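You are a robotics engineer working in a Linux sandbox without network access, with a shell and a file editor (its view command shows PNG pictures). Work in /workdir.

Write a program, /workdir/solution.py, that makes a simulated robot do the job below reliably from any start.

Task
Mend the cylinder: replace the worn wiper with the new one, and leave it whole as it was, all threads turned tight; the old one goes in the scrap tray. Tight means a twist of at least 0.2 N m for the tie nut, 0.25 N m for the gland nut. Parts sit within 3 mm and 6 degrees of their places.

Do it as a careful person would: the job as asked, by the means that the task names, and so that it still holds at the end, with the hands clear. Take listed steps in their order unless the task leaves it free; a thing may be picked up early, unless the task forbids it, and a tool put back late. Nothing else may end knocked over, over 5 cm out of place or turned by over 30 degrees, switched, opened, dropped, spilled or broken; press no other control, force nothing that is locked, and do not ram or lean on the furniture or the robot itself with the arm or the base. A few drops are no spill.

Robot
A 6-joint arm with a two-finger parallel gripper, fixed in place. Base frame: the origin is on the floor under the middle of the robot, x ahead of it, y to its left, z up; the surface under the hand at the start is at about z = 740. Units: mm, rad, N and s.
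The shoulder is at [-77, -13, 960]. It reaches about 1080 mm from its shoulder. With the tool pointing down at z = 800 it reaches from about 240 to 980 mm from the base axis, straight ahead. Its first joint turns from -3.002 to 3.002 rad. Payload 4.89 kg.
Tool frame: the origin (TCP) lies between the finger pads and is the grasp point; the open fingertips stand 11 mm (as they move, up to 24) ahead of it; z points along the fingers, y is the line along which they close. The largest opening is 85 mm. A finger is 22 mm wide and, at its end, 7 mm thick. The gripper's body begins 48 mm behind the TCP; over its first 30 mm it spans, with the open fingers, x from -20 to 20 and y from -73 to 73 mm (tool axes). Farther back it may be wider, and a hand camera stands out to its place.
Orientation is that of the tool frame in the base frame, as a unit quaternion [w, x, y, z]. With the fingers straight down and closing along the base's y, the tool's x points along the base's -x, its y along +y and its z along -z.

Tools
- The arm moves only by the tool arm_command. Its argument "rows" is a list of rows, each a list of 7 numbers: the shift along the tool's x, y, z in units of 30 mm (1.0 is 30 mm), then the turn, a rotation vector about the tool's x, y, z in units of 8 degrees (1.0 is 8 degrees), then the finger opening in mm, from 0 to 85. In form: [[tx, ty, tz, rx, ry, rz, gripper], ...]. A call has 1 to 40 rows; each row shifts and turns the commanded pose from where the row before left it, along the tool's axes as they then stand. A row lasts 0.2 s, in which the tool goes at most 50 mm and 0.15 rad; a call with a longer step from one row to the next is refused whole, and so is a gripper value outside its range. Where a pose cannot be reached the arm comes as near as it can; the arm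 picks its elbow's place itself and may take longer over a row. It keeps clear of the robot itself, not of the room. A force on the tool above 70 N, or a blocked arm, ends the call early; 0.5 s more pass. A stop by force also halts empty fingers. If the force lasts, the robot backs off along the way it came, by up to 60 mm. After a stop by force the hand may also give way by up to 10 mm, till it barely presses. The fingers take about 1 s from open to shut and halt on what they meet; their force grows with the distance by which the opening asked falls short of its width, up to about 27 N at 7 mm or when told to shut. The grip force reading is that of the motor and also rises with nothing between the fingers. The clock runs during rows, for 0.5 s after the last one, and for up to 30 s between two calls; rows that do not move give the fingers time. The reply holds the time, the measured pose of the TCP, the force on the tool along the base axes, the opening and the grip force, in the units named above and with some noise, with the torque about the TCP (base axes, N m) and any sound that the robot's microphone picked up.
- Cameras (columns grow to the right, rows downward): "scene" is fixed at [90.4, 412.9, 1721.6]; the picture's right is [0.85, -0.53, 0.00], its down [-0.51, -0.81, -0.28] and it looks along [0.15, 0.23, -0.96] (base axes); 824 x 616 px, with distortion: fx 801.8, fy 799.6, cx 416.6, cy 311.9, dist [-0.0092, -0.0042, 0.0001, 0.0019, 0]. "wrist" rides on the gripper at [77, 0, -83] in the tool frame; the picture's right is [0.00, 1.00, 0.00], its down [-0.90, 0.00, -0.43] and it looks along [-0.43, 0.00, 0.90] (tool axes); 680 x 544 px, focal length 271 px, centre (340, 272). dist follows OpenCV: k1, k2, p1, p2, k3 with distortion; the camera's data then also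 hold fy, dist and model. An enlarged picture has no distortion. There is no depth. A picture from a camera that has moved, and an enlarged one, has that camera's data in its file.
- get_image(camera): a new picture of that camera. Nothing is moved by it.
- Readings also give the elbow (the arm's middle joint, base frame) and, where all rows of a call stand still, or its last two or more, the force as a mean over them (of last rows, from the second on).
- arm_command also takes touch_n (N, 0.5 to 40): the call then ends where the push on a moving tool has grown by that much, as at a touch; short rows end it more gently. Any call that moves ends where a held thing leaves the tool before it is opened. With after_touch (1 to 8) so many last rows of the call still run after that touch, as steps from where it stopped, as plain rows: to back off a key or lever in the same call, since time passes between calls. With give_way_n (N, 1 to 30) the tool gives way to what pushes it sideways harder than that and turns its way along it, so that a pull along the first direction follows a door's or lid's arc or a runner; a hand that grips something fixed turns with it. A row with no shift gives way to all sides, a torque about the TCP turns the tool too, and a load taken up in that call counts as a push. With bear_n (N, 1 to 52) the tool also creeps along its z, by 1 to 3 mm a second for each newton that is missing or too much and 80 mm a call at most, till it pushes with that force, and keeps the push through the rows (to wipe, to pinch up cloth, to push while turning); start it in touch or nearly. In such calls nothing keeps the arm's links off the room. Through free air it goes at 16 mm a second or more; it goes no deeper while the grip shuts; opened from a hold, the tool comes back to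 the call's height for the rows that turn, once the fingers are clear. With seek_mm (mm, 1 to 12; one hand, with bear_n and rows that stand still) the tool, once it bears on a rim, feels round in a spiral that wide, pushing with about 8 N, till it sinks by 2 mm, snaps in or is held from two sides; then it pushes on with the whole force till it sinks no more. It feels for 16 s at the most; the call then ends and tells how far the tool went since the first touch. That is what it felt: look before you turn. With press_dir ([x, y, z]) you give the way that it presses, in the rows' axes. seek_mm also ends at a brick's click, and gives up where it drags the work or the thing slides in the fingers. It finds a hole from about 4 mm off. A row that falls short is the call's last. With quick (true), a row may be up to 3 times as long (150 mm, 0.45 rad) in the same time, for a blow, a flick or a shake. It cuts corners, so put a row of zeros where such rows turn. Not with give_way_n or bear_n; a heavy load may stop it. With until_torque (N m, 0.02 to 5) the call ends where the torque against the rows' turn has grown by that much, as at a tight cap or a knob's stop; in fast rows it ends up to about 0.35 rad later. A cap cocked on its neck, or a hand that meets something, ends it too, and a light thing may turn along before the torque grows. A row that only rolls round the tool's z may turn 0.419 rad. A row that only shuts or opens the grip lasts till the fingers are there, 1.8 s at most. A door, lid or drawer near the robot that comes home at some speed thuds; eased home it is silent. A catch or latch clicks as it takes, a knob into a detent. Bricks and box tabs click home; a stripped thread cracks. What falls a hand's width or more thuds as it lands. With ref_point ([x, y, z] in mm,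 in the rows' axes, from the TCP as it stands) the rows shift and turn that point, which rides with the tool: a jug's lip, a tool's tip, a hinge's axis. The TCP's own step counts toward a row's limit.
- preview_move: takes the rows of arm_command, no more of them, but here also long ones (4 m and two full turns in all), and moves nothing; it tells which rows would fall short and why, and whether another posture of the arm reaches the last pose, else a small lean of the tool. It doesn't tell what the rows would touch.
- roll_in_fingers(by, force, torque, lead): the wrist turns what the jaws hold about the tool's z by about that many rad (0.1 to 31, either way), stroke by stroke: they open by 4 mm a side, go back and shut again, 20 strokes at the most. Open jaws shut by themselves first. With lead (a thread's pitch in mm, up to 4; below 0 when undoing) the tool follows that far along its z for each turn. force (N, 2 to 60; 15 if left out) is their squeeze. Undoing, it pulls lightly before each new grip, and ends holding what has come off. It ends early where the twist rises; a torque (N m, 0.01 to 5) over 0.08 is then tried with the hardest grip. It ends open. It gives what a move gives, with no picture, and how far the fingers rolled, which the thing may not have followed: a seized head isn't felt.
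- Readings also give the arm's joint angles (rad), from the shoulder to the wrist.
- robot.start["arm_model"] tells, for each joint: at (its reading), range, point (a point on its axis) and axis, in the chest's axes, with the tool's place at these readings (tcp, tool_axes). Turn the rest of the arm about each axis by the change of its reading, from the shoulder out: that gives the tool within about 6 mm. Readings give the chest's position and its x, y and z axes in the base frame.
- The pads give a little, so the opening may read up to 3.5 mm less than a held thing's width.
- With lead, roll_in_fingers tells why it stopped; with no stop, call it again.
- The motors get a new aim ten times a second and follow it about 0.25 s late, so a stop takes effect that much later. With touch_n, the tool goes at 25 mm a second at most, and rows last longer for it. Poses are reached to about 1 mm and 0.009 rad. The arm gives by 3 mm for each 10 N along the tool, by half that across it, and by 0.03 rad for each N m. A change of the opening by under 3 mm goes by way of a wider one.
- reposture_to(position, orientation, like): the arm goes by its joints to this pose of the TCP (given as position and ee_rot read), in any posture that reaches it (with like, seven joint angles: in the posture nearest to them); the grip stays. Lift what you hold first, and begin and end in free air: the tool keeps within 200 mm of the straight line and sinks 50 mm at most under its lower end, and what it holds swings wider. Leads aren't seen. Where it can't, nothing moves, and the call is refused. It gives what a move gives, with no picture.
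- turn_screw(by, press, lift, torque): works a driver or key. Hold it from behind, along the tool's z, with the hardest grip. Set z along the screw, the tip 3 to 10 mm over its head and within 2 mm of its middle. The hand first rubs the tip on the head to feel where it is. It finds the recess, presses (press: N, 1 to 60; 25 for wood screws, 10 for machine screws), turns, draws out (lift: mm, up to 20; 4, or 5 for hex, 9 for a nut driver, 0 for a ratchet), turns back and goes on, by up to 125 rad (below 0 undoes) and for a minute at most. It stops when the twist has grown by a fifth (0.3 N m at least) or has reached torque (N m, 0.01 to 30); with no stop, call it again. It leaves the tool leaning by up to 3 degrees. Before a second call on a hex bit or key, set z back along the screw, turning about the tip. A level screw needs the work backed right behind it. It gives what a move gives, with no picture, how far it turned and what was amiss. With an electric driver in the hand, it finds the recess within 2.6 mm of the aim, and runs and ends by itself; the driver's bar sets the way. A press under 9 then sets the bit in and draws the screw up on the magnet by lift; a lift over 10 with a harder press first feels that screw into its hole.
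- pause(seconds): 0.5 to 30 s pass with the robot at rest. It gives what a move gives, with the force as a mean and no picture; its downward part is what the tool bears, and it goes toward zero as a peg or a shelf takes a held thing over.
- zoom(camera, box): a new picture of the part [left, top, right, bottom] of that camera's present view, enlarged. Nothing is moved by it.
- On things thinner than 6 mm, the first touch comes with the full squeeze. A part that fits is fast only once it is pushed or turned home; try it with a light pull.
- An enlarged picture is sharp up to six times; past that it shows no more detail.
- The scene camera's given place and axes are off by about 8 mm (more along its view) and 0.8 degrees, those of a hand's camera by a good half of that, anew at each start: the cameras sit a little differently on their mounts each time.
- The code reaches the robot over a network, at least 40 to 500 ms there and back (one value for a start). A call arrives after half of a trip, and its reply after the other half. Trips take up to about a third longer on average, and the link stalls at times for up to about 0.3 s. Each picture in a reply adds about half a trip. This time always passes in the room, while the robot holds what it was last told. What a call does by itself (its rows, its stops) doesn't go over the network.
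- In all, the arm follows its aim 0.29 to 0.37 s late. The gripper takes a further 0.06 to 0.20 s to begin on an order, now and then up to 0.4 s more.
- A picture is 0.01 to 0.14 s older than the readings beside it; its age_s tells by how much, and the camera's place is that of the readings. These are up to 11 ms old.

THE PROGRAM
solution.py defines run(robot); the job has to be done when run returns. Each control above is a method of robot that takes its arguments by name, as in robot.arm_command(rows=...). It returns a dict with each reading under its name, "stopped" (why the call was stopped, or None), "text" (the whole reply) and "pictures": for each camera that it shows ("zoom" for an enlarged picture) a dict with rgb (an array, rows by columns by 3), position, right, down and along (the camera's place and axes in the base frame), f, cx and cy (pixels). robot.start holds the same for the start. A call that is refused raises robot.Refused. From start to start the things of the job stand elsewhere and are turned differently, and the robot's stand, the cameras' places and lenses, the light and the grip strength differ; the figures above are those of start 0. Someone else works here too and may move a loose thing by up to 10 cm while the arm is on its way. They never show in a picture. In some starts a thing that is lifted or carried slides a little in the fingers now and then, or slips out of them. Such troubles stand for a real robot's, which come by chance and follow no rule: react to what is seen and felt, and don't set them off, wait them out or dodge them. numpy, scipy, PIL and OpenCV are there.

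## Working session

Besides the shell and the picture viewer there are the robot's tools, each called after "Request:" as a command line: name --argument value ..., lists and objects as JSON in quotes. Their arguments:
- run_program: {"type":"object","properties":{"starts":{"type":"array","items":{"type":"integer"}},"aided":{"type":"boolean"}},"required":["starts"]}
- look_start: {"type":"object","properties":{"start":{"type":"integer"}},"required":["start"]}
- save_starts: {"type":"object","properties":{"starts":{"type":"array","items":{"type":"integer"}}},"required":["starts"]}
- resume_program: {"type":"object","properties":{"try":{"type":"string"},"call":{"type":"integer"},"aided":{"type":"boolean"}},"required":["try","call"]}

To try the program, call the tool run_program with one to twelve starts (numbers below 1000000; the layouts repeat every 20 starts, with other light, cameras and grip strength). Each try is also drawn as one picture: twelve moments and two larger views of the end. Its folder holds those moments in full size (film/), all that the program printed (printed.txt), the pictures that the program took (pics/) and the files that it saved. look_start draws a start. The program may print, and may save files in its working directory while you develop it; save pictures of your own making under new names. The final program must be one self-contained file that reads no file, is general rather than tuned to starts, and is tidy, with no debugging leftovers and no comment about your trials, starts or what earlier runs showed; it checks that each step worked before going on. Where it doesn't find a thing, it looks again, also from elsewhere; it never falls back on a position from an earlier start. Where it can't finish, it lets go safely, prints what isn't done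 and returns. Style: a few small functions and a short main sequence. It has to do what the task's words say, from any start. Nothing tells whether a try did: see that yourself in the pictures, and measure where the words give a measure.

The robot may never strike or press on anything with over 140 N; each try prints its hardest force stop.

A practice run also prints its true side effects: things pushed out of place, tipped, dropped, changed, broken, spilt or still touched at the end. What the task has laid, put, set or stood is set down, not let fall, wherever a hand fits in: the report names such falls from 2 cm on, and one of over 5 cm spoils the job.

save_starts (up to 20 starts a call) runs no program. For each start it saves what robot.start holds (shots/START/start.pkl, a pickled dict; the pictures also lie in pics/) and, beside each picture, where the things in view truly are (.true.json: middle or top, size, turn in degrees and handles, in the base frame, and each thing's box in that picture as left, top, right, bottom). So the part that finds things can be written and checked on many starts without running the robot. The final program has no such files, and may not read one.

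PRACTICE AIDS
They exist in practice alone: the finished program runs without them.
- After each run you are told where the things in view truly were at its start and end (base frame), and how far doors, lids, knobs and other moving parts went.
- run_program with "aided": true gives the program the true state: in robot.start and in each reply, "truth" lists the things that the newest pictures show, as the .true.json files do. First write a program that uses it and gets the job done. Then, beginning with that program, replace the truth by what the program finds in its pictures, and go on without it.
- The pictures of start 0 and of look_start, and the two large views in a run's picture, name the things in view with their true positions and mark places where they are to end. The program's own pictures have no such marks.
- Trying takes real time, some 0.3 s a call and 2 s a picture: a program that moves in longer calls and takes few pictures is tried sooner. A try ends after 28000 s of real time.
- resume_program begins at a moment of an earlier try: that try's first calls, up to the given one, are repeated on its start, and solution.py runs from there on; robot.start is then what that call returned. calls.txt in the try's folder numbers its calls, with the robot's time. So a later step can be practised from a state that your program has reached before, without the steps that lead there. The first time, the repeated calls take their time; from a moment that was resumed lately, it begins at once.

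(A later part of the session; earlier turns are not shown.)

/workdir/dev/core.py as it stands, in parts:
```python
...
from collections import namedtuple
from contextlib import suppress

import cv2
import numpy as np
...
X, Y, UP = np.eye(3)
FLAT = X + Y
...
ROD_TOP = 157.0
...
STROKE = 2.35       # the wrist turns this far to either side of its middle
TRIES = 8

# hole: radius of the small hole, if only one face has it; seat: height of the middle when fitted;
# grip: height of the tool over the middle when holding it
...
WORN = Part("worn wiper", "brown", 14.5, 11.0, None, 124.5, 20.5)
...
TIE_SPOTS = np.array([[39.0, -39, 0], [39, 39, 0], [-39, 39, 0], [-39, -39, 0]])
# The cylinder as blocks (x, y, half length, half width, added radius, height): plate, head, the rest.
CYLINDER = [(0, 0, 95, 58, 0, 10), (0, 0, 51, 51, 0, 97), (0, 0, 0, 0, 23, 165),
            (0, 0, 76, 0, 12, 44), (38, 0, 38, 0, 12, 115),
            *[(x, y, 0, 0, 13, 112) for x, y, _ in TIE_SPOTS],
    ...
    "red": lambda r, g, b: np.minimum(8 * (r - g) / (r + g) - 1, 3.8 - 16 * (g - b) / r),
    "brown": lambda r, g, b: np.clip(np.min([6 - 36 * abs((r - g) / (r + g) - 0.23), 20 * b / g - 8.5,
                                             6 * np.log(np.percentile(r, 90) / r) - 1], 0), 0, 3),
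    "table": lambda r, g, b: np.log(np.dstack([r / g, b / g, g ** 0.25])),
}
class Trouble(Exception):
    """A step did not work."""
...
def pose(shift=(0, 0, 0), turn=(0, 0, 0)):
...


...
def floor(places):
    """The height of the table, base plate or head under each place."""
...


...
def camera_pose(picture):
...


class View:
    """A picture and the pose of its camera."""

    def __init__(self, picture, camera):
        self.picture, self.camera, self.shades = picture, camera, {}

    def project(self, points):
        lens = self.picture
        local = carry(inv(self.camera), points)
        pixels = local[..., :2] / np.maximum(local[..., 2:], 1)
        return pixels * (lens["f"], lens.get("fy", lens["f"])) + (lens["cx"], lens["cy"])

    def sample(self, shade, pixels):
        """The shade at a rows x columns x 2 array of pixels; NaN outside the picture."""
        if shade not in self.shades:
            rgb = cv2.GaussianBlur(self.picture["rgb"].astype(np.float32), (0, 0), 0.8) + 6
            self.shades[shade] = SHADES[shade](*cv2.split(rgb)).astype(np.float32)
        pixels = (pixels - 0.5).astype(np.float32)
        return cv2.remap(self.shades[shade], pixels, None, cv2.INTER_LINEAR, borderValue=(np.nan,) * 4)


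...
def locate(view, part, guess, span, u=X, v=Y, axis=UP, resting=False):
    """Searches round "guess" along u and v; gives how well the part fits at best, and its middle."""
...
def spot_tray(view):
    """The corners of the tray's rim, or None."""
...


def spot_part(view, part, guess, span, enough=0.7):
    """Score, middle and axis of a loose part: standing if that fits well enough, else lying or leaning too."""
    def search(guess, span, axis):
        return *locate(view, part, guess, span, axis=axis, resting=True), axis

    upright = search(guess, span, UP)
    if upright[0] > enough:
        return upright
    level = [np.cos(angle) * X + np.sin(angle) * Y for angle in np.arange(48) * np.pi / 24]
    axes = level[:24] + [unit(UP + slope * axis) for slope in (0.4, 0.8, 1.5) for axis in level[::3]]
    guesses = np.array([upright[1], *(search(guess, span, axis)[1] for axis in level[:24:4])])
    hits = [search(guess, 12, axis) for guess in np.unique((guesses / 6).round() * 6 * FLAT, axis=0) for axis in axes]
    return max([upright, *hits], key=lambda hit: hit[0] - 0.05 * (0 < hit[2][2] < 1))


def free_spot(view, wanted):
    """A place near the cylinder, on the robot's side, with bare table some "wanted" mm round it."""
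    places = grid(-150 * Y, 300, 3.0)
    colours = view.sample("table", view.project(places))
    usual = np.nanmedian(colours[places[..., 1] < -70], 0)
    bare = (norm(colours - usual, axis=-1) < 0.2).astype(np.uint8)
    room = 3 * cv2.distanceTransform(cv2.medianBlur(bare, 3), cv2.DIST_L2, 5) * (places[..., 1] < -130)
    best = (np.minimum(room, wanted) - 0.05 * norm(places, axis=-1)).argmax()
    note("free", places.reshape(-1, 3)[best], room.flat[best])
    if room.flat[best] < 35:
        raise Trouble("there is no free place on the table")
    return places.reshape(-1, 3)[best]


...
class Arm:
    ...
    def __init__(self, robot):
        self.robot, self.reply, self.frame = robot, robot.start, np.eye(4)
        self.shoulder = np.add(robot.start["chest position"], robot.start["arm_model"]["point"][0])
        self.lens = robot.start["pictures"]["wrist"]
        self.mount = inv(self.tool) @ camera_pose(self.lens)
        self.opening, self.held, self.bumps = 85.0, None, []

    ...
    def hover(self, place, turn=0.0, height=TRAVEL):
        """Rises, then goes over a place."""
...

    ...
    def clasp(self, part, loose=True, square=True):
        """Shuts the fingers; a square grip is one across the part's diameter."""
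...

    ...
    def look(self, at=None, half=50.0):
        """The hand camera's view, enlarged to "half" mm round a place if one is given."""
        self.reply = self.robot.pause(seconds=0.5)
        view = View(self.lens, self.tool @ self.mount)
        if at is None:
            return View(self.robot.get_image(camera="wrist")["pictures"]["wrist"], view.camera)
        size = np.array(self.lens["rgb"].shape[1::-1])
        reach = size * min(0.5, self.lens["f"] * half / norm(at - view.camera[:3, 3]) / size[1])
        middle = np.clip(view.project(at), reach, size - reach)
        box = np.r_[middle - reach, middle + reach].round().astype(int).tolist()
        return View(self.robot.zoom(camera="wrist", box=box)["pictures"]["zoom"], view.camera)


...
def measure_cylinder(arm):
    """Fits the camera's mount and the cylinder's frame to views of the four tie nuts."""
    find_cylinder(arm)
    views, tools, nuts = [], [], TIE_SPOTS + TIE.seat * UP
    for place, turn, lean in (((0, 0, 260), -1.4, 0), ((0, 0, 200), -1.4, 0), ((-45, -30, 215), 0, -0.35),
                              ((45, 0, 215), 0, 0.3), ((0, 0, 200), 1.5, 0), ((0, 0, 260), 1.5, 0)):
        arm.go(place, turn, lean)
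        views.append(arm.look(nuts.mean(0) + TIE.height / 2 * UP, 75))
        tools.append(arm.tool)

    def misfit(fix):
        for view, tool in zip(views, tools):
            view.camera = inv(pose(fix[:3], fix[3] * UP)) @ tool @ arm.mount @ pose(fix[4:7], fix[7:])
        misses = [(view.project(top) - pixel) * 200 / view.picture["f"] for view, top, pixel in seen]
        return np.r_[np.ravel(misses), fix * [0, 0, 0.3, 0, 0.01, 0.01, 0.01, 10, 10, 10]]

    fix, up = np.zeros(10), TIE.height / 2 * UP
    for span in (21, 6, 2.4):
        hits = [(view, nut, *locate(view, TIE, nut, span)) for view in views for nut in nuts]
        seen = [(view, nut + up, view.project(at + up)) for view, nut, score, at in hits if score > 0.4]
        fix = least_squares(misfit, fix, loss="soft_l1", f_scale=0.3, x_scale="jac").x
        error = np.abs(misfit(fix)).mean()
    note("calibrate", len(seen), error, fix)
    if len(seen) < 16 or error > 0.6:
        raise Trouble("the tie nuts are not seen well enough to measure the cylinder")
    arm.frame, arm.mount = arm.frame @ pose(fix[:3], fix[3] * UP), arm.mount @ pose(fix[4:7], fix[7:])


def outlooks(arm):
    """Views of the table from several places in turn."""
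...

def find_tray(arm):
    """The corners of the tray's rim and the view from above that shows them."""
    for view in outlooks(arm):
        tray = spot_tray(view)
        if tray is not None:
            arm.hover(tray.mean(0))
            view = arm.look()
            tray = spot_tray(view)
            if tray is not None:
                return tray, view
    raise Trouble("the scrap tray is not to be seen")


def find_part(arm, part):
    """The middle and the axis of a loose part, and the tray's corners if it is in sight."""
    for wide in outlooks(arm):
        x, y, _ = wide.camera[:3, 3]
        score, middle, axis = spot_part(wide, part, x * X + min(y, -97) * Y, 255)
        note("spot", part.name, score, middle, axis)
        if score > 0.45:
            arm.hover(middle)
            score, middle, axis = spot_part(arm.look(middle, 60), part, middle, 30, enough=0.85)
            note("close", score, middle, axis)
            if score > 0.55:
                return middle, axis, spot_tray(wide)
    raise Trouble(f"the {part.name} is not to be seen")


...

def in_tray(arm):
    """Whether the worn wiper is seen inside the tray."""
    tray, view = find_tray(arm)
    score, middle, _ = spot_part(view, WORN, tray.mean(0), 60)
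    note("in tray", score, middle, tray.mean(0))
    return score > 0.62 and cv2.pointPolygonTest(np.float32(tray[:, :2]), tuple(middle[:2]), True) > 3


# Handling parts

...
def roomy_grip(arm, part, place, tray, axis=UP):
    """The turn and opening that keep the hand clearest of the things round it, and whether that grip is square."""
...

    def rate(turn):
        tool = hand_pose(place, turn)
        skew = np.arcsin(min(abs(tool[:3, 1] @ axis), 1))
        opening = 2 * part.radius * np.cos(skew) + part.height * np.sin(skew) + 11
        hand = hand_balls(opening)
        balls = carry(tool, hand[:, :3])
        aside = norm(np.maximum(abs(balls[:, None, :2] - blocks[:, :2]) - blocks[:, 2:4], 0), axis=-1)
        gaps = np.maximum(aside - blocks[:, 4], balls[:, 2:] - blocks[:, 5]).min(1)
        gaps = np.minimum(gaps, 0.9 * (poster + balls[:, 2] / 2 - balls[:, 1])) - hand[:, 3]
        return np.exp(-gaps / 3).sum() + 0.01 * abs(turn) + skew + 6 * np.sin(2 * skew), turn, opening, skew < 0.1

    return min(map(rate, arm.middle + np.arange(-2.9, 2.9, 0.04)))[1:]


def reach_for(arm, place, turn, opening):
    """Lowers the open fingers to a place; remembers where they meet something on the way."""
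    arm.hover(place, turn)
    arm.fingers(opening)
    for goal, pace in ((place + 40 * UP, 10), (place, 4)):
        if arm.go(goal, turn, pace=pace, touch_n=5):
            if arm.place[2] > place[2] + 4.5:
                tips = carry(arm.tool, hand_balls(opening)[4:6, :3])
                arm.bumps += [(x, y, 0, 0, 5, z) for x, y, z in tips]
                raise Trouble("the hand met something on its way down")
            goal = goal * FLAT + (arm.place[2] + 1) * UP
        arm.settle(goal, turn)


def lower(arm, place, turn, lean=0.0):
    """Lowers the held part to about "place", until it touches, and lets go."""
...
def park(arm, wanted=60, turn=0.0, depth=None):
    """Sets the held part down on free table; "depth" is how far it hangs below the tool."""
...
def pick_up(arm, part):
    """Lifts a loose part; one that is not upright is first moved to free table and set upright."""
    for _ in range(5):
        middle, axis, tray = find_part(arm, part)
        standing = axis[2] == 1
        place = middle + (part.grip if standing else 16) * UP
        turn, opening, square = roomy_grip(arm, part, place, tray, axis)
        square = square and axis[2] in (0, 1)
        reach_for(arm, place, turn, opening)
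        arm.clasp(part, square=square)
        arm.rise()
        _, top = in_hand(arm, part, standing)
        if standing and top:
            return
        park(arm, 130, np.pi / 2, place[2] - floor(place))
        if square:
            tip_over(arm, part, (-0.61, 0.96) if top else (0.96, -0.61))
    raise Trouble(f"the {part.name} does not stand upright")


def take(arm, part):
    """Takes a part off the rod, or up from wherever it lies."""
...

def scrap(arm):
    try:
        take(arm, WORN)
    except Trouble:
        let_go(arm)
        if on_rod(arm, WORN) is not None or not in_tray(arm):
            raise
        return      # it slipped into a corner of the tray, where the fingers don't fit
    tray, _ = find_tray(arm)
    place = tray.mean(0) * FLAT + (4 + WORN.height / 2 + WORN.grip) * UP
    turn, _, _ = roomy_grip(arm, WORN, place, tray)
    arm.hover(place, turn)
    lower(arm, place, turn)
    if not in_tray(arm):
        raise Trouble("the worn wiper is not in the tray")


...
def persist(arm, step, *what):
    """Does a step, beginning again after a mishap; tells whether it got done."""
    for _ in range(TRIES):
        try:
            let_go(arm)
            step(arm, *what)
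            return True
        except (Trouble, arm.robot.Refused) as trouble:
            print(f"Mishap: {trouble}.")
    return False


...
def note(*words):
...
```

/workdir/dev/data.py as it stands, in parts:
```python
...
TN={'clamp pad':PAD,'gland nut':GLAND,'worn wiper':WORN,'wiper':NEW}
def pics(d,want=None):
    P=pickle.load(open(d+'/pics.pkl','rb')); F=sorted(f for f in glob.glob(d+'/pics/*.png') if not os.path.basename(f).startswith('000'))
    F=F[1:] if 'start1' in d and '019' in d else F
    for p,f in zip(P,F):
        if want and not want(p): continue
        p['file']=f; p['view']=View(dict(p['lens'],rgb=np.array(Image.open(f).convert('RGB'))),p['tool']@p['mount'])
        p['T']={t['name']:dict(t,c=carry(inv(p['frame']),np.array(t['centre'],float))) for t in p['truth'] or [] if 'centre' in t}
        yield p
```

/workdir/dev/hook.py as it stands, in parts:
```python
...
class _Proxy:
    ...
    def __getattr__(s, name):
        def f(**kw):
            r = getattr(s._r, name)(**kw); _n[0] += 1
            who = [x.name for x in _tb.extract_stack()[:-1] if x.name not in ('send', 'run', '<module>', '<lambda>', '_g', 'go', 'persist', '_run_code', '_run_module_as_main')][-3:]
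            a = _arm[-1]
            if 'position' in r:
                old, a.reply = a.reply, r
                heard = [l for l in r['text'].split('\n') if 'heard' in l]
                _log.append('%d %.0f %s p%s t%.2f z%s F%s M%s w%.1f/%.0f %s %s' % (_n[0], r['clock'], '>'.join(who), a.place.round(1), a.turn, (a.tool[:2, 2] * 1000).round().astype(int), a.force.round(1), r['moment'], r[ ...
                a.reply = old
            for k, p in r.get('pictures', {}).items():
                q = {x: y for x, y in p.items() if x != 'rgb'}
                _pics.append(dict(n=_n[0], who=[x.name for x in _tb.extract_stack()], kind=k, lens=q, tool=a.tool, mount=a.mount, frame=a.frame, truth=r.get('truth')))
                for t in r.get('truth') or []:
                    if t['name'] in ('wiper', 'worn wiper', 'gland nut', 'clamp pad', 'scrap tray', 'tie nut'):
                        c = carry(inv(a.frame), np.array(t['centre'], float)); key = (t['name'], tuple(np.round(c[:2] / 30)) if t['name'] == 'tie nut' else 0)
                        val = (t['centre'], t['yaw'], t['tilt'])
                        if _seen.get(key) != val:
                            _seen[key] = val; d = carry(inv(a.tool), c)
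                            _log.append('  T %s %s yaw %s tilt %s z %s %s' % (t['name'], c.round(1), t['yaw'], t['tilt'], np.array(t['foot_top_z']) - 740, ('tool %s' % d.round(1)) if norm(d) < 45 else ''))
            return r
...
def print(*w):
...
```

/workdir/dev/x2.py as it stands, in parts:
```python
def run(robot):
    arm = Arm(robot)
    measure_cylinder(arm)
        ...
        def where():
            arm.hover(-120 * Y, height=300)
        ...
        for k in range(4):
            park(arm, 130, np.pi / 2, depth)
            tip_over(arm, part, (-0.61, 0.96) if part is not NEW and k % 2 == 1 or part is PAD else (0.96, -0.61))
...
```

```bash
cd /workdir/dev; python3 - <<'E'
s=open('core.py').read()
def rep(a,b):
    global s
    assert s.count(a)==1,a
    s=s.replace(a,b)
rep('''20 * b / g - 8.5,
                                             6 * np.log''','''20 * b / g - 8.5,
                                             25 * (g - b) / r - 2.5,
                                             6 * np.log''')
rep("hit[0] - 0.05 * (0","hit[0] - 0.12 * (0")
rep('''(0, 0, 0, 0, 23, 165),
''','''(0, 0, 0, 0, 18, 131), (0, 0, 0, 0, 9, ROD_TOP),
''')
rep("self.opening, self.held, self.bumps = 85.0, None, []","self.opening, self.held, self.tray, self.bumps, self.attempt = 85.0, None, None, [], 0")
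a=s.index('def find_tray('); b=s.index('def find_part(')
s=s[:a]+'''def find_tray(arm):
    """Notes the corners of the tray's rim, and gives the view from above that shows them."""
    for tray in chain([arm.tray], map(spot_tray, outlooks(arm))):
        if tray is not None:
            arm.hover(tray.mean(0))
            view = arm.look()
            arm.tray = spot_tray(view)
            if arm.tray is not None:
                return view
    raise Trouble("the scrap tray is not to be seen")


'''+s[b:]
rep("from contextlib import suppress\n","from contextlib import suppress\nfrom itertools import chain, product\n")
a=s.index('def in_tray('); b=s.index('# Handling parts')
s=s[:a]+'''def in_tray(arm):
    """Whether the worn wiper is seen inside the tray."""
    view = find_tray(arm)
    score, middle, _ = spot_part(view, WORN, arm.tray.mean(0), 60)
    note("in tray", score, middle, arm.tray.mean(0))
    return score > 0.62 and cv2.pointPolygonTest(np.float32(arm.tray[:, :2]), tuple(middle[:2]), True) > 3


'''+s[b:]
rep("    def rate(turn):","    def rate(turn, play):")
rep("part.height * np.sin(skew) + 11","part.height * np.sin(skew) + play")
rep('''        return np.exp(-gaps / 3).sum() + 0.01 * abs(turn) + skew + 6 * np.sin(2 * skew), turn, opening, skew < 0.1

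    return min(map(rate, arm.middle + np.arange(-2.9, 2.9, 0.04)))[1:]
''','''        cost = np.exp(-gaps / 3).sum() + 0.01 * abs(turn) + skew + 6 * np.sin(2 * skew) + 30 / play
        return cost, turn, opening, skew < 0.1

    return min(rate(*grip) for grip in product(arm.middle + np.arange(-2.9, 2.9, 0.04), (6, 11)))[1:]
''')
rep("def reach_for(arm, place, turn, opening):","def reach_for(arm, place, turn, opening, slack=4.5):")
rep('''    """Lowers the open fingers to a place; remembers''','''    """Lowers the open fingers to within "slack" of a place; remembers''')
rep("if arm.place[2] > place[2] + 4.5:","if arm.place[2] > place[2] + slack:")
rep('''        reach_for(arm, place, turn, opening)
        arm.clasp(part, square=square)
''','''        reach_for(arm, place, turn, opening, 4.5 if standing else 9)
        arm.clasp(part, square=square)
        depth = arm.place[2] - floor(place)
''')
rep("park(arm, 130, np.pi / 2, place[2] - floor(place))","park(arm, 130, np.pi / 2, depth)")
a=s.index('def scrap('); b=s.index('    arm.hover(place, turn)\n    lower(arm, place, turn)\n')
s=s[:a]+'''def scrap(arm):
    find_tray(arm)
    if arm.attempt > 2 and in_tray(arm):    # it has slipped into a corner where the fingers don't fit
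        return
    take(arm, WORN)
    find_tray(arm)
    place = arm.tray.mean(0) * FLAT + (4 + WORN.height / 2 + WORN.grip) * UP
    turn, _, _ = roomy_grip(arm, WORN, place, arm.tray)
'''+s[b:]
rep("    for _ in range(TRIES):\n","    for arm.attempt in range(TRIES):\n")
open('core.py','w').write(s)
E
cat > t22.py <<'E'
from data import *
for d in sorted(glob.glob('/workdir/runs/02[0346]_*')):
    for p in pics(d,lambda p:'on_rod' in p['who']):
        v=p['view']; T=p['T'].get('worn wiper')
        s,m=locate(v,WORN,(WORN.seat+15)*UP,21,0*Y,UP)
        if .42<s<.68: print(d[-11:],p['n'],s,m[2]-WORN.seat,p['who'][-6:-3],{k:t['c'].round() for k,t in p['T'].items() if norm(t['c'][:2])<10})
E
python3 t22.py; cd ..; cat dev/core.py dev/hook.py dev/inject.py > solution.py; python3 -c "import runpy; runpy.run_path('solution.py')"
```

```text
020_start16 126 0.674661 0.9000000000000057 ['persist', 'scrap', 'take'] {'cylinder barrel': array([-0.,  0., 53.]), 'piston rod': array([-0.,  0., 95.]), 'gland bush': array([ -0.,   0., 107.]), 'worn wiper': array([ -0.,   0., 124.])}
026_start77 121 0.5439511 -0.75 ['persist', 'remove', 'take'] {'cylinder barrel': array([-0., -0., 53.]), 'piston rod': array([-0., -0., 95.]), 'gland bush': array([ -0.,  -0., 107.]), 'worn wiper': array([ -0.,  -0., 124.])}
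026_start77 141 0.5814581 -0.14999999999999147 ['persist', 'remove', 'take'] {'cylinder barrel': array([-0., -0., 53.]), 'piston rod': array([-0., -0., 95.]), 'gland bush': array([ -0.,  -0., 107.]), 'worn wiper': array([ -0.,  -0., 124.])}
026_start77 174 0.55855155 0.14999999999999147 ['persist', 'scrap', 'take'] {'cylinder barrel': array([-0., -0., 53.]), 'piston rod': array([-0., -0., 95.]), 'gland bush': array([ -0.,  -0., 107.]), 'worn wiper': array([ -0.,  -0., 124.])}
```

```bash
cd /workdir/dev; cat > t23.py <<'E'
from data import *
def col(v,pts):
    q=v.project(pts).astype(int); H,W,_=v.picture['rgb'].shape; q=q[(q[:,0]>=0)&(q[:,0]<W)&(q[:,1]>=0)&(q[:,1]<H)]
    return np.median(v.picture['rgb'][q[:,1],q[:,0]],0)+6
a=np.linspace(0,6.283,40); ring=np.c_[np.cos(a),np.sin(a),0*a]; R=[]; seen=set()
for d in sorted(glob.glob('/workdir/runs/02[03456]_*')):
    if d.split('_')[1] in seen: continue
    P=list(pics(d,lambda p:('on_rod' in p['who'] and 'scrap' in p['who']) or ('measure_cylinder' in p['who'] and p['kind']=='zoom')))
    if len(P)<7: continue
    seen.add(d.split('_')[1]); fr=P[6]['frame']; mt=P[6]['mount']
    st=np.median([col(View(p['view'].picture,inv(fr)@p['frame']@p['tool']@mt),s+112*UP+9*ring) for p in P[:6] for s in TIE_SPOTS],0)
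    v=P[6]['view']; w=col(v,130*UP+12*ring[ring[:,1]<0]); c=col(v,119*UP+16.3*ring[ring[:,1]<-.5])
    s,m=locate(v,WORN,(WORN.seat+15)*UP,21,0*Y,UP)
    R.append([int(d.split('start')[1]),s,st[1],st[0]/st[1],st[2]/st[1],w[0]/w[1],w[2]/w[1],w[0]/w[1]/(st[0]/st[1]),w[2]/w[1]/(st[2]/st[1]),c[0]/c[1],c[2]/c[1]])
R=np.array(R); print('start score steelG r/g b/g | wiper r/g b/g | balanced | collar'); o=R[R[:,1].argsort()]; print(o[:5]); print(len(R),R.mean(0),R.std(0),R.min(0),R.max(0),sep='\n')
E
python3 t23.py
```

```text
start score steelG r/g b/g | wiper r/g b/g | balanced | collar
[[ 77.     0.56 133.75   0.98   0.95   1.18   0.74   1.2    0.78   1.23   0.39]
 [ 16.     0.69 123.25   1.02   0.87   1.23   0.66   1.2    0.76   1.26   0.3 ]
 [ 79.     0.69 134.75   1.02   0.94   1.23   0.72   1.21   0.77   1.26   0.39]
 [ 73.     0.7  156.25   1.02   0.91   1.23   0.76   1.21   0.84   1.27   0.36]
 [ 76.     0.71 178.5    1.06   0.88   1.28   0.73   1.22   0.83   1.35   0.35]]
41
[ 38.73   0.74 147.63   1.06   0.88   1.29   0.7    1.22   0.8    1.32   0.35]
[20.67  0.04 15.75  0.03  0.03  0.04  0.03  0.01  0.03  0.04  0.02]
[  0.     0.56 120.     0.98   0.81   1.18   0.64   1.18   0.73   1.23   0.3 ]
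[ 79.     0.78 188.5    1.13   0.95   1.36   0.76   1.24   0.85   1.4    0.4 ]
```

```bash
cd /workdir/dev; python3 - <<'E'
s=open('core.py').read()
def rep(a,b):
    global s
    assert s.count(a)==1,a
    s=s.replace(a,b)
rep('''    "table": lambda''','''    "hue": lambda''')
rep('view.sample("table",','view.sample("hue",')
rep('''TRIES = 8
''','''TRIES = 8
STEEL = np.array([1.06, 1, 0.88])   # the colour that pictures are balanced to give to steel
''')
rep('''    """A picture and the pose of its camera."""

    def __init__(self, picture, camera):
        self.picture, self.camera, self.shades = picture, camera, {}
''','''    """A picture, the pose of its camera and the gains that balance its colours."""

    def __init__(self, picture, camera, gains=1.0):
        self.picture, self.camera, self.gains, self.shades = picture, camera, gains, {}
''')
rep("SHADES[shade](*cv2.split(rgb))","SHADES[shade](*cv2.split(rgb * np.float32(self.gains)))")
rep("self.mount = inv(self.tool) @ camera_pose(self.lens)\n","self.mount, self.gains = inv(self.tool) @ camera_pose(self.lens), 1.0\n")
rep('''["pictures"]["wrist"], view.camera)''','''["pictures"]["wrist"], view.camera, self.gains)''')
rep('''["pictures"]["zoom"], view.camera)''','''["pictures"]["zoom"], view.camera, self.gains)''')
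rep('''"""Fits the camera's mount and the cylinder's frame to views of the four tie nuts."""''','''"""Fits the cylinder's frame and the camera's mount and colour gains to views of the four tie nuts."""''')
rep('''arm.mount @ pose(fix[4:7], fix[7:])


def outlooks''','''arm.mount @ pose(fix[4:7], fix[7:])
    faces = (nuts + up)[:, None] + 9 * np.array([X, Y, -X, -Y])
    red, blue, _ = np.exp(np.nanmedian([view.sample("hue", view.project(faces)) for view in views], (0, 1, 2)))
    arm.gains = STEEL / (red, 1, blue)
    note("gains", arm.gains)


def outlooks''')
open('core.py','w').write(s)
h=open('hook.py').read().replace("mount=a.mount,","mount=a.mount, gains=a.gains,"); open('hook.py','w').write(h)
h=open('data.py').read().replace("p['tool']@p['mount'])","p['tool']@p['mount'],p.get('gains',1.))"); open('data.py','w').write(h)
E
cat > t24.py <<'E'
from data import *
import collections
D=collections.defaultdict(list)
for d in sorted(glob.glob('/workdir/runs/02[36]_*')):
    P=list(pics(d,lambda p:'on_rod' in p['who'] or ('measure_cylinder' in p['who'] and p['kind']=='zoom')))
    fr=P[6]['frame']; mt=P[6]['mount']; views=[View(p['view'].picture,inv(fr)@p['frame']@p['tool']@mt) for p in P[:6]]
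    faces = (TIE_SPOTS+112*UP)[:, None] + 9 * np.array([X, Y, -X, -Y])
    red, blue, _ = np.exp(np.nanmedian([view.sample("hue", view.project(faces)) for view in views], (0, 1, 2)))
    for p in P[6:]:
        v=p['view']; v.gains=STEEL/(red,1,blue)
        on=[k for k in TN if k in p['T'] and norm(p['T'][k]['c'][:2])<4 and p['T'][k]['c'][2]>110]
        for k,part in TN.items():
            if 'gland nut' in on and 'wiper' in k or 'clamp pad' in on and k!='clamp pad': continue
            D[k,k in on].append(locate(v,part,(part.seat+15)*UP,21,0*Y,UP)[0])
for k in sorted(D): print(k,len(D[k]),np.sort(D[k])[[0,1,-2,-1]])
E
python3 t24.py; cd ..; cat dev/core.py dev/hook.py dev/inject.py > solution.py; python3 -c "import runpy; runpy.run_path('solution.py')"
```

```text
('clamp pad', False) 190 [0.   0.   0.14 0.14]
('clamp pad', True) 38 [0.88 0.94 0.96 0.96]
('gland nut', False) 131 [0.03 0.06 0.3  0.3 ]
('gland nut', True) 59 [0.91 0.91 0.94 0.94]
('wiper', False) 96 [0.   0.   0.12 0.13]
('wiper', True) 35 [0.74 0.74 0.76 0.76]
('worn wiper', False) 94 [0.   0.   0.18 0.18]
('worn wiper', True) 37 [0.72 0.74 0.76 0.76]
```

Request:
run_program --starts '[64,70,76,77,81,92]' --aided true

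```text
start 64: the program ran to its end; ended at 815 s after 443 calls; force stops 0; side effects: cy worn was dropped, not set down; picture: runs/027_start64/film.png
truly, at the start (base frame, mm): cylinder barrel middle [707.0, 382.0, 793.0], turned -45.0 degrees; piston rod middle [707.0, 382.0, 835.0], turned -45.0 degrees; cylinder head middle [719.0, 370.0, 834.0], turned -45.0 degrees; wiper middle [773.0, 495.0, 745.0], turned 159.0 degrees; tie nut middle [652.0, 382.0, 844.0], turned -45.0 degrees; tie nut middle [707.0, 437.0, 844.0], turned -45.0 degrees; tie nut middle [707.0, 327.0, 844.0], turned -45.0 degrees; tie nut middle [762.0, 382.0, 844.0], turned -45.0 degrees; port cap middle [653.0, 436.0, 776.0], turned -45.0 degrees; port cap middle [761.0, 328.0, 847.0], turned -45.0 degrees; gland nut middle [707.0, 382.0, 859.0], turned -45.0 degrees; clamp pad middle [707.0, 382.0, 896.0], turned -45.0 degrees; scrap top [587.0, 308.0, 744.0], turned -56.0 degrees; scrap tray middle [587.0, 308.0, 754.0], turned -56.0 degrees
truly, at the end (base frame, mm): cylinder head middle [719.0, 370.0, 834.0], turned -45.0 degrees; tie nut middle [652.0, 382.0, 844.0], turned -59.0 degrees; tie nut middle [707.0, 437.0, 844.0], turned -58.0 degrees; tie nut middle [707.0, 327.0, 844.0], turned -69.0 degrees; tie nut middle [762.0, 382.0, 844.0], turned -69.0 degrees; port cap middle [653.0, 436.0, 776.0], turned -45.0 degrees; port cap middle [761.0, 328.0, 847.0], turned -45.0 degrees; gland nut middle [707.0, 382.0, 859.0], turned 14.0 degrees; clamp pad middle [707.0, 382.0, 896.0], turned -46.0 degrees; worn wiper middle [584.0, 307.0, 749.0], turned -43.0 degrees; scrap top [586.0, 308.0, 744.0], turned -56.0 degrees; scrap tray middle [586.0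, 308.0, 754.0], turned -56.0 degrees; leaflet middle [875.0, 588.0, 873.0], turned -45.0 degrees
DROP gland nut [-158. -133.   62.]
Mishap: the gland nut left the fingers.
DROP worn wiper [ -31. -137.   85.]
Mishap: the worn wiper left the fingers.
The cylinder is mended.
clock 814.5 calls 443

start 70: the program ran to its end; ended at 677 s after 431 calls; force stops 0; side effects: none; picture: runs/027_start70/film.png
truly, at the start (base frame, mm): cylinder barrel middle [707.0, 241.0, 793.0], turned -45.0 degrees; piston rod middle [707.0, 241.0, 835.0], turned -45.0 degrees; cylinder head middle [719.0, 229.0, 834.0], turned -45.0 degrees; wiper middle [829.0, 109.0, 745.0], turned 167.0 degrees; tie nut middle [652.0, 241.0, 844.0], turned -45.0 degrees; tie nut middle [707.0, 296.0, 844.0], turned -45.0 degrees; tie nut middle [707.0, 185.0, 844.0], turned -45.0 degrees; tie nut middle [762.0, 241.0, 844.0], turned -45.0 degrees; port cap middle [653.0, 294.0, 776.0], turned -45.0 degrees; port cap middle [761.0, 187.0, 847.0], turned -45.0 degrees; gland nut middle [707.0, 241.0, 859.0], turned -45.0 degrees; clamp pad middle [707.0, 241.0, 896.0], turned -45.0 degrees; scrap top [652.0, 118.0, 744.0], turned -77.0 degrees
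truly, at the end (base frame, mm): piston rod middle [707.0, 240.0, 835.0], turned -45.0 degrees; cylinder head middle [719.0, 229.0, 834.0], turned -45.0 degrees; tie nut middle [652.0, 241.0, 844.0], turned -59.0 degrees; tie nut middle [707.0, 296.0, 844.0], turned -62.0 degrees; tie nut middle [707.0, 185.0, 844.0], turned -66.0 degrees; tie nut middle [762.0, 241.0, 844.0], turned -69.0 degrees; port cap middle [653.0, 294.0, 776.0], turned -45.0 degrees; port cap middle [761.0, 187.0, 847.0], turned -45.0 degrees; gland nut middle [707.0, 241.0, 859.0], turned 18.0 degrees; clamp pad middle [707.0, 240.0, 896.0], turned -2.0 degrees; worn wiper middle [651.0, 118.0, 749.0], turned -68.0 degrees; scrap top [652.0, 118.0, 744.0], turned -77.0 degrees; scrap tray middle [652.0, 118.0, 754.0], turned -77.0 degrees; leaflet middle [806.0, 448.0, 873.0], turned -34.0 degrees
Mishap: the clamp pad left the fingers.
DROP worn wiper [  0.  -1. 178.]
Mishap: the worn wiper left the fingers.
DROP worn wiper [  1.  -1. 169.]
Mishap: the worn wiper left the fingers.
The cylinder is mended.
clock 676.6 calls 431

start 76: the program ran to its end; ended at 1481 s after 587 calls; force stops 0; side effects: none; picture: runs/027_start76/film.png
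truly, at the start (base frame, mm): piston rod middle [720.0, -230.0, 835.0], turned -90.0 degrees; cylinder head middle [720.0, -247.0, 834.0], turned -90.0 degrees; wiper middle [798.0, -332.0, 745.0], turned -58.0 degrees; tie nut middle [681.0, -191.0, 844.0], turned -90.0 degrees; tie nut middle [759.0, -191.0, 844.0], turned -90.0 degrees; tie nut middle [681.0, -269.0, 844.0], turned -90.0 degrees; tie nut middle [759.0, -269.0, 844.0], turned -90.0 degrees; port cap middle [720.0, -154.0, 776.0], turned -90.0 degrees; port cap middle [720.0, -306.0, 847.0], turned -90.0 degrees; gland nut middle [720.0, -230.0, 859.0], turned -90.0 degrees; clamp pad middle [720.0, -230.0, 896.0], turned -90.0 degrees; scrap top [650.0, -489.0, 744.0], turned 95.0 degrees; leaflet middle [942.0, -150.0, 873.0], turned -89.0 degrees
truly, at the end (base frame, mm): piston rod middle [720.0, -230.0, 835.0], turned -90.0 degrees; cylinder head middle [720.0, -247.0, 834.0], turned -90.0 degrees; tie nut middle [681.0, -191.0, 844.0], turned -107.0 degrees; tie nut middle [759.0, -191.0, 844.0], turned -104.0 degrees; tie nut middle [681.0, -269.0, 844.0], turned -111.0 degrees; tie nut middle [759.0, -269.0, 844.0], turned -114.0 degrees; port cap middle [720.0, -154.0, 776.0], turned -90.0 degrees; port cap middle [720.0, -306.0, 847.0], turned -90.0 degrees; gland nut middle [720.0, -230.0, 859.0], turned -41.0 degrees; worn wiper middle [648.0, -490.0, 749.0], turned -92.0 degrees; scrap top [650.0, -489.0, 744.0], turned 95.0 degrees; leaflet middle [942.0, -150.0, 873.0], turned -89.0 degrees; scrap tray middle [650.0, -489.0, 754.0], turned 95.0 degrees
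DROP clamp pad [  0. -33. 215.]
Mishap: the clamp pad left the fingers.
DROP clamp pad [ -0.  -0. 215.]
Mishap: the clamp pad left the fingers.
Mishap: the clamp pad is not to be seen.
Mishap: the clamp pad is not to be seen.
Mishap: the clamp pad is not to be seen.
Mishap: the clamp pad is not to be seen.
Mishap: the clamp pad is not to be seen.
Mishap: the clamp pad is not to be seen.
Not done: fit the clamp pad.
clock 1480.6 calls 587

start 77: the program ran to its end; ended at 819 s after 453 calls; force stops 0; side effects: cy worn was dropped, not set down; picture: runs/027_start77/film.png
truly, at the start (base frame, mm): cylinder barrel middle [230.0, 620.0, 793.0], turned 0.0 degrees; piston rod middle [230.0, 620.0, 835.0], turned 0.0 degrees; cylinder head middle [247.0, 620.0, 834.0], turned 0.0 degrees; wiper middle [370.0, 491.0, 745.0], turned -125.0 degrees; tie nut middle [191.0, 581.0, 844.0], turned 0.0 degrees; tie nut middle [191.0, 659.0, 844.0], turned 0.0 degrees; tie nut middle [269.0, 581.0, 844.0], turned 0.0 degrees; tie nut middle [269.0, 659.0, 844.0], turned 0.0 degrees; port cap middle [154.0, 620.0, 776.0], turned 0.0 degrees; port cap middle [306.0, 620.0, 847.0], turned 0.0 degrees; gland nut middle [230.0, 620.0, 859.0], turned 0.0 degrees; clamp pad middle [230.0, 620.0, 896.0], turned 0.0 degrees; scrap top [482.0, 581.0, 744.0], turned -133.0 degrees
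truly, at the end (base frame, mm): cylinder barrel middle [230.0, 620.0, 793.0], turned 0.0 degrees; piston rod middle [230.0, 620.0, 835.0], turned 0.0 degrees; cylinder head middle [247.0, 620.0, 834.0], turned 0.0 degrees; tie nut middle [191.0, 581.0, 844.0], turned -17.0 degrees; tie nut middle [191.0, 659.0, 844.0], turned -13.0 degrees; tie nut middle [269.0, 581.0, 844.0], turned -24.0 degrees; tie nut middle [269.0, 659.0, 844.0], turned -24.0 degrees; port cap middle [154.0, 620.0, 776.0], turned 0.0 degrees; port cap middle [306.0, 620.0, 847.0], turned 0.0 degrees; gland nut middle [230.0, 620.0, 859.0], turned 55.0 degrees; clamp pad middle [230.0, 620.0, 896.0], turned 1.0 degrees; worn wiper middle [483.0, 581.0, 749.0], turned 57.0 degrees; scrap top [482.0, 582.0, 744.0], turned -133.0 degrees; leaflet middle [282.0, 813.0, 873.0], turned 8.0 degrees; scrap tray middle [482.0, 582.0, 754.0], turned -133.0 degrees
DROP gland nut [ -0. -90. 230.]
Mishap: the gland nut left the fingers.
DROP worn wiper [253. -40. 118.]
Mishap: the worn wiper left the fingers.
The cylinder is mended.
clock 818.7 calls 453

start 81: the program ran to its end; ended at 1139 s after 575 calls; force stops 0; side effects: none; picture: runs/027_start81/film.png
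truly, at the start (base frame, mm): cylinder barrel middle [672.0, 417.0, 793.0], turned -45.0 degrees; piston rod middle [672.0, 417.0, 835.0], turned -45.0 degrees; cylinder head middle [684.0, 405.0, 834.0], turned -45.0 degrees; wiper middle [810.0, 272.0, 745.0], turned 29.0 degrees; tie nut middle [617.0, 417.0, 844.0], turned -45.0 degrees; tie nut middle [672.0, 472.0, 844.0], turned -45.0 degrees; tie nut middle [672.0, 362.0, 844.0], turned -45.0 degrees; tie nut middle [727.0, 417.0, 844.0], turned -45.0 degrees; port cap middle [618.0, 471.0, 776.0], turned -45.0 degrees; port cap middle [725.0, 364.0, 847.0], turned -45.0 degrees; gland nut middle [672.0, 417.0, 859.0], turned -45.0 degrees; clamp pad middle [672.0, 417.0, 896.0], turned -45.0 degrees; scrap top [636.0, 217.0, 744.0], turned 25.0 degrees; scrap tray middle [636.0, 217.0, 754.0], turned 25.0 degrees
truly, at the end (base frame, mm): cylinder head middle [684.0, 405.0, 834.0], turned -45.0 degrees; tie nut middle [617.0, 417.0, 844.0], turned -62.0 degrees; tie nut middle [672.0, 472.0, 844.0], turned -62.0 degrees; tie nut middle [672.0, 362.0, 844.0], turned -66.0 degrees; tie nut middle [727.0, 417.0, 844.0], turned -69.0 degrees; port cap middle [618.0, 471.0, 776.0], turned -45.0 degrees; port cap middle [725.0, 364.0, 847.0], turned -45.0 degrees; gland nut middle [672.0, 417.0, 859.0], turned -115.0 degrees; clamp pad middle [671.0, 417.0, 896.0], turned -118.0 degrees; worn wiper middle [633.0, 215.0, 749.0], turned 30.0 degrees; scrap top [636.0, 217.0, 744.0], turned 25.0 degrees; scrap tray middle [636.0, 217.0, 754.0], turned 25.0 degrees; leaflet middle [850.0, 548.0, 873.0], turned -52.0 degrees
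DROP worn wiper [ -1.  -0. 188.]
Mishap: the worn wiper left the fingers.
DROP worn wiper [ 117. -168.   54.]
Mishap: the worn wiper left the fingers.
DROP gland nut [  1.  -1. 216.]
Mishap: the gland nut left the fingers.
Mishap: the fingers did not shut on the clamp pad.
Mishap: the clamp pad left the fingers.
The cylinder is mended.
clock 1139.2 calls 575

start 92: the program ran to its end; ended at 1583 s after 629 calls; force stops 0; side effects: cy gland on the floor; cy worn was dropped, not set down; picture: runs/027_start92/film.png
truly, at the start (base frame, mm): cylinder barrel middle [230.0, 670.0, 793.0], turned 0.0 degrees; piston rod middle [230.0, 670.0, 835.0], turned 0.0 degrees; cylinder head middle [247.0, 670.0, 834.0], turned 0.0 degrees; wiper middle [309.0, 525.0, 745.0], turned 159.0 degrees; tie nut middle [191.0, 631.0, 844.0], turned 0.0 degrees; tie nut middle [191.0, 709.0, 844.0], turned 0.0 degrees; tie nut middle [269.0, 631.0, 844.0], turned 0.0 degrees; tie nut middle [269.0, 709.0, 844.0], turned 0.0 degrees; port cap middle [154.0, 670.0, 776.0], turned 0.0 degrees; port cap middle [306.0, 670.0, 847.0], turned 0.0 degrees; gland nut middle [230.0, 670.0, 859.0], turned 0.0 degrees; clamp pad middle [230.0, 670.0, 896.0], turned 0.0 degrees; scrap top [391.0, 715.0, 744.0], turned -83.0 degrees; scrap tray middle [391.0, 715.0, 754.0], turned -83.0 degrees
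truly, at the end (base frame, mm): piston rod middle [230.0, 670.0, 835.0], turned 0.0 degrees; cylinder head middle [247.0, 670.0, 834.0], turned 0.0 degrees; gland bush middle [230.0, 670.0, 847.0], turned 0.0 degrees; wiper middle [230.0, 670.0, 864.0], turned 162.0 degrees; tie nut middle [191.0, 631.0, 844.0], turned -17.0 degrees; tie nut middle [191.0, 709.0, 844.0], turned -13.0 degrees; tie nut middle [269.0, 631.0, 844.0], turned -24.0 degrees; tie nut middle [269.0, 709.0, 844.0], turned -24.0 degrees; port cap middle [154.0, 670.0, 776.0], turned 0.0 degrees; port cap middle [306.0, 670.0, 847.0], turned 0.0 degrees; clamp pad middle [230.0, 537.0, 748.0], turned 69.0 degrees; worn wiper middle [403.0, 742.0, 749.0], turned 91.0 degrees; scrap top [392.0, 716.0, 744.0], turned -82.0 degrees; scrap tray middle [392.0, 716.0, 754.0], turned -82.0 degrees; leaflet middle [299.0, 920.0, 873.0], turned -2.0 degrees
DROP clamp pad [  1. -90. 230.]
Mishap: the clamp pad left the fingers.
DROP worn wiper [161.  45. 117.]
Mishap: the worn wiper left the fingers.
Mishap: the hand met something on its way down.
Mishap: the hand met something on its way down.
DROP gland nut [-15. -26. 215.]
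Mishap: the gland nut left the fingers.
Mishap: the fingers did not shut on the gland nut.
Mishap: the fingers did not shut on the gland nut.
Mishap: the fingers did not shut on the gland nut.
Mishap: the fingers did not shut on the gland nut.
Mishap: the gland nut is not to be seen.
Mishap: the fingers did not shut on the gland nut.
Mishap: the gland nut is not to be seen.
Not done: screw on the gland nut, fit the clamp pad.
clock 1582.6 calls 629
```

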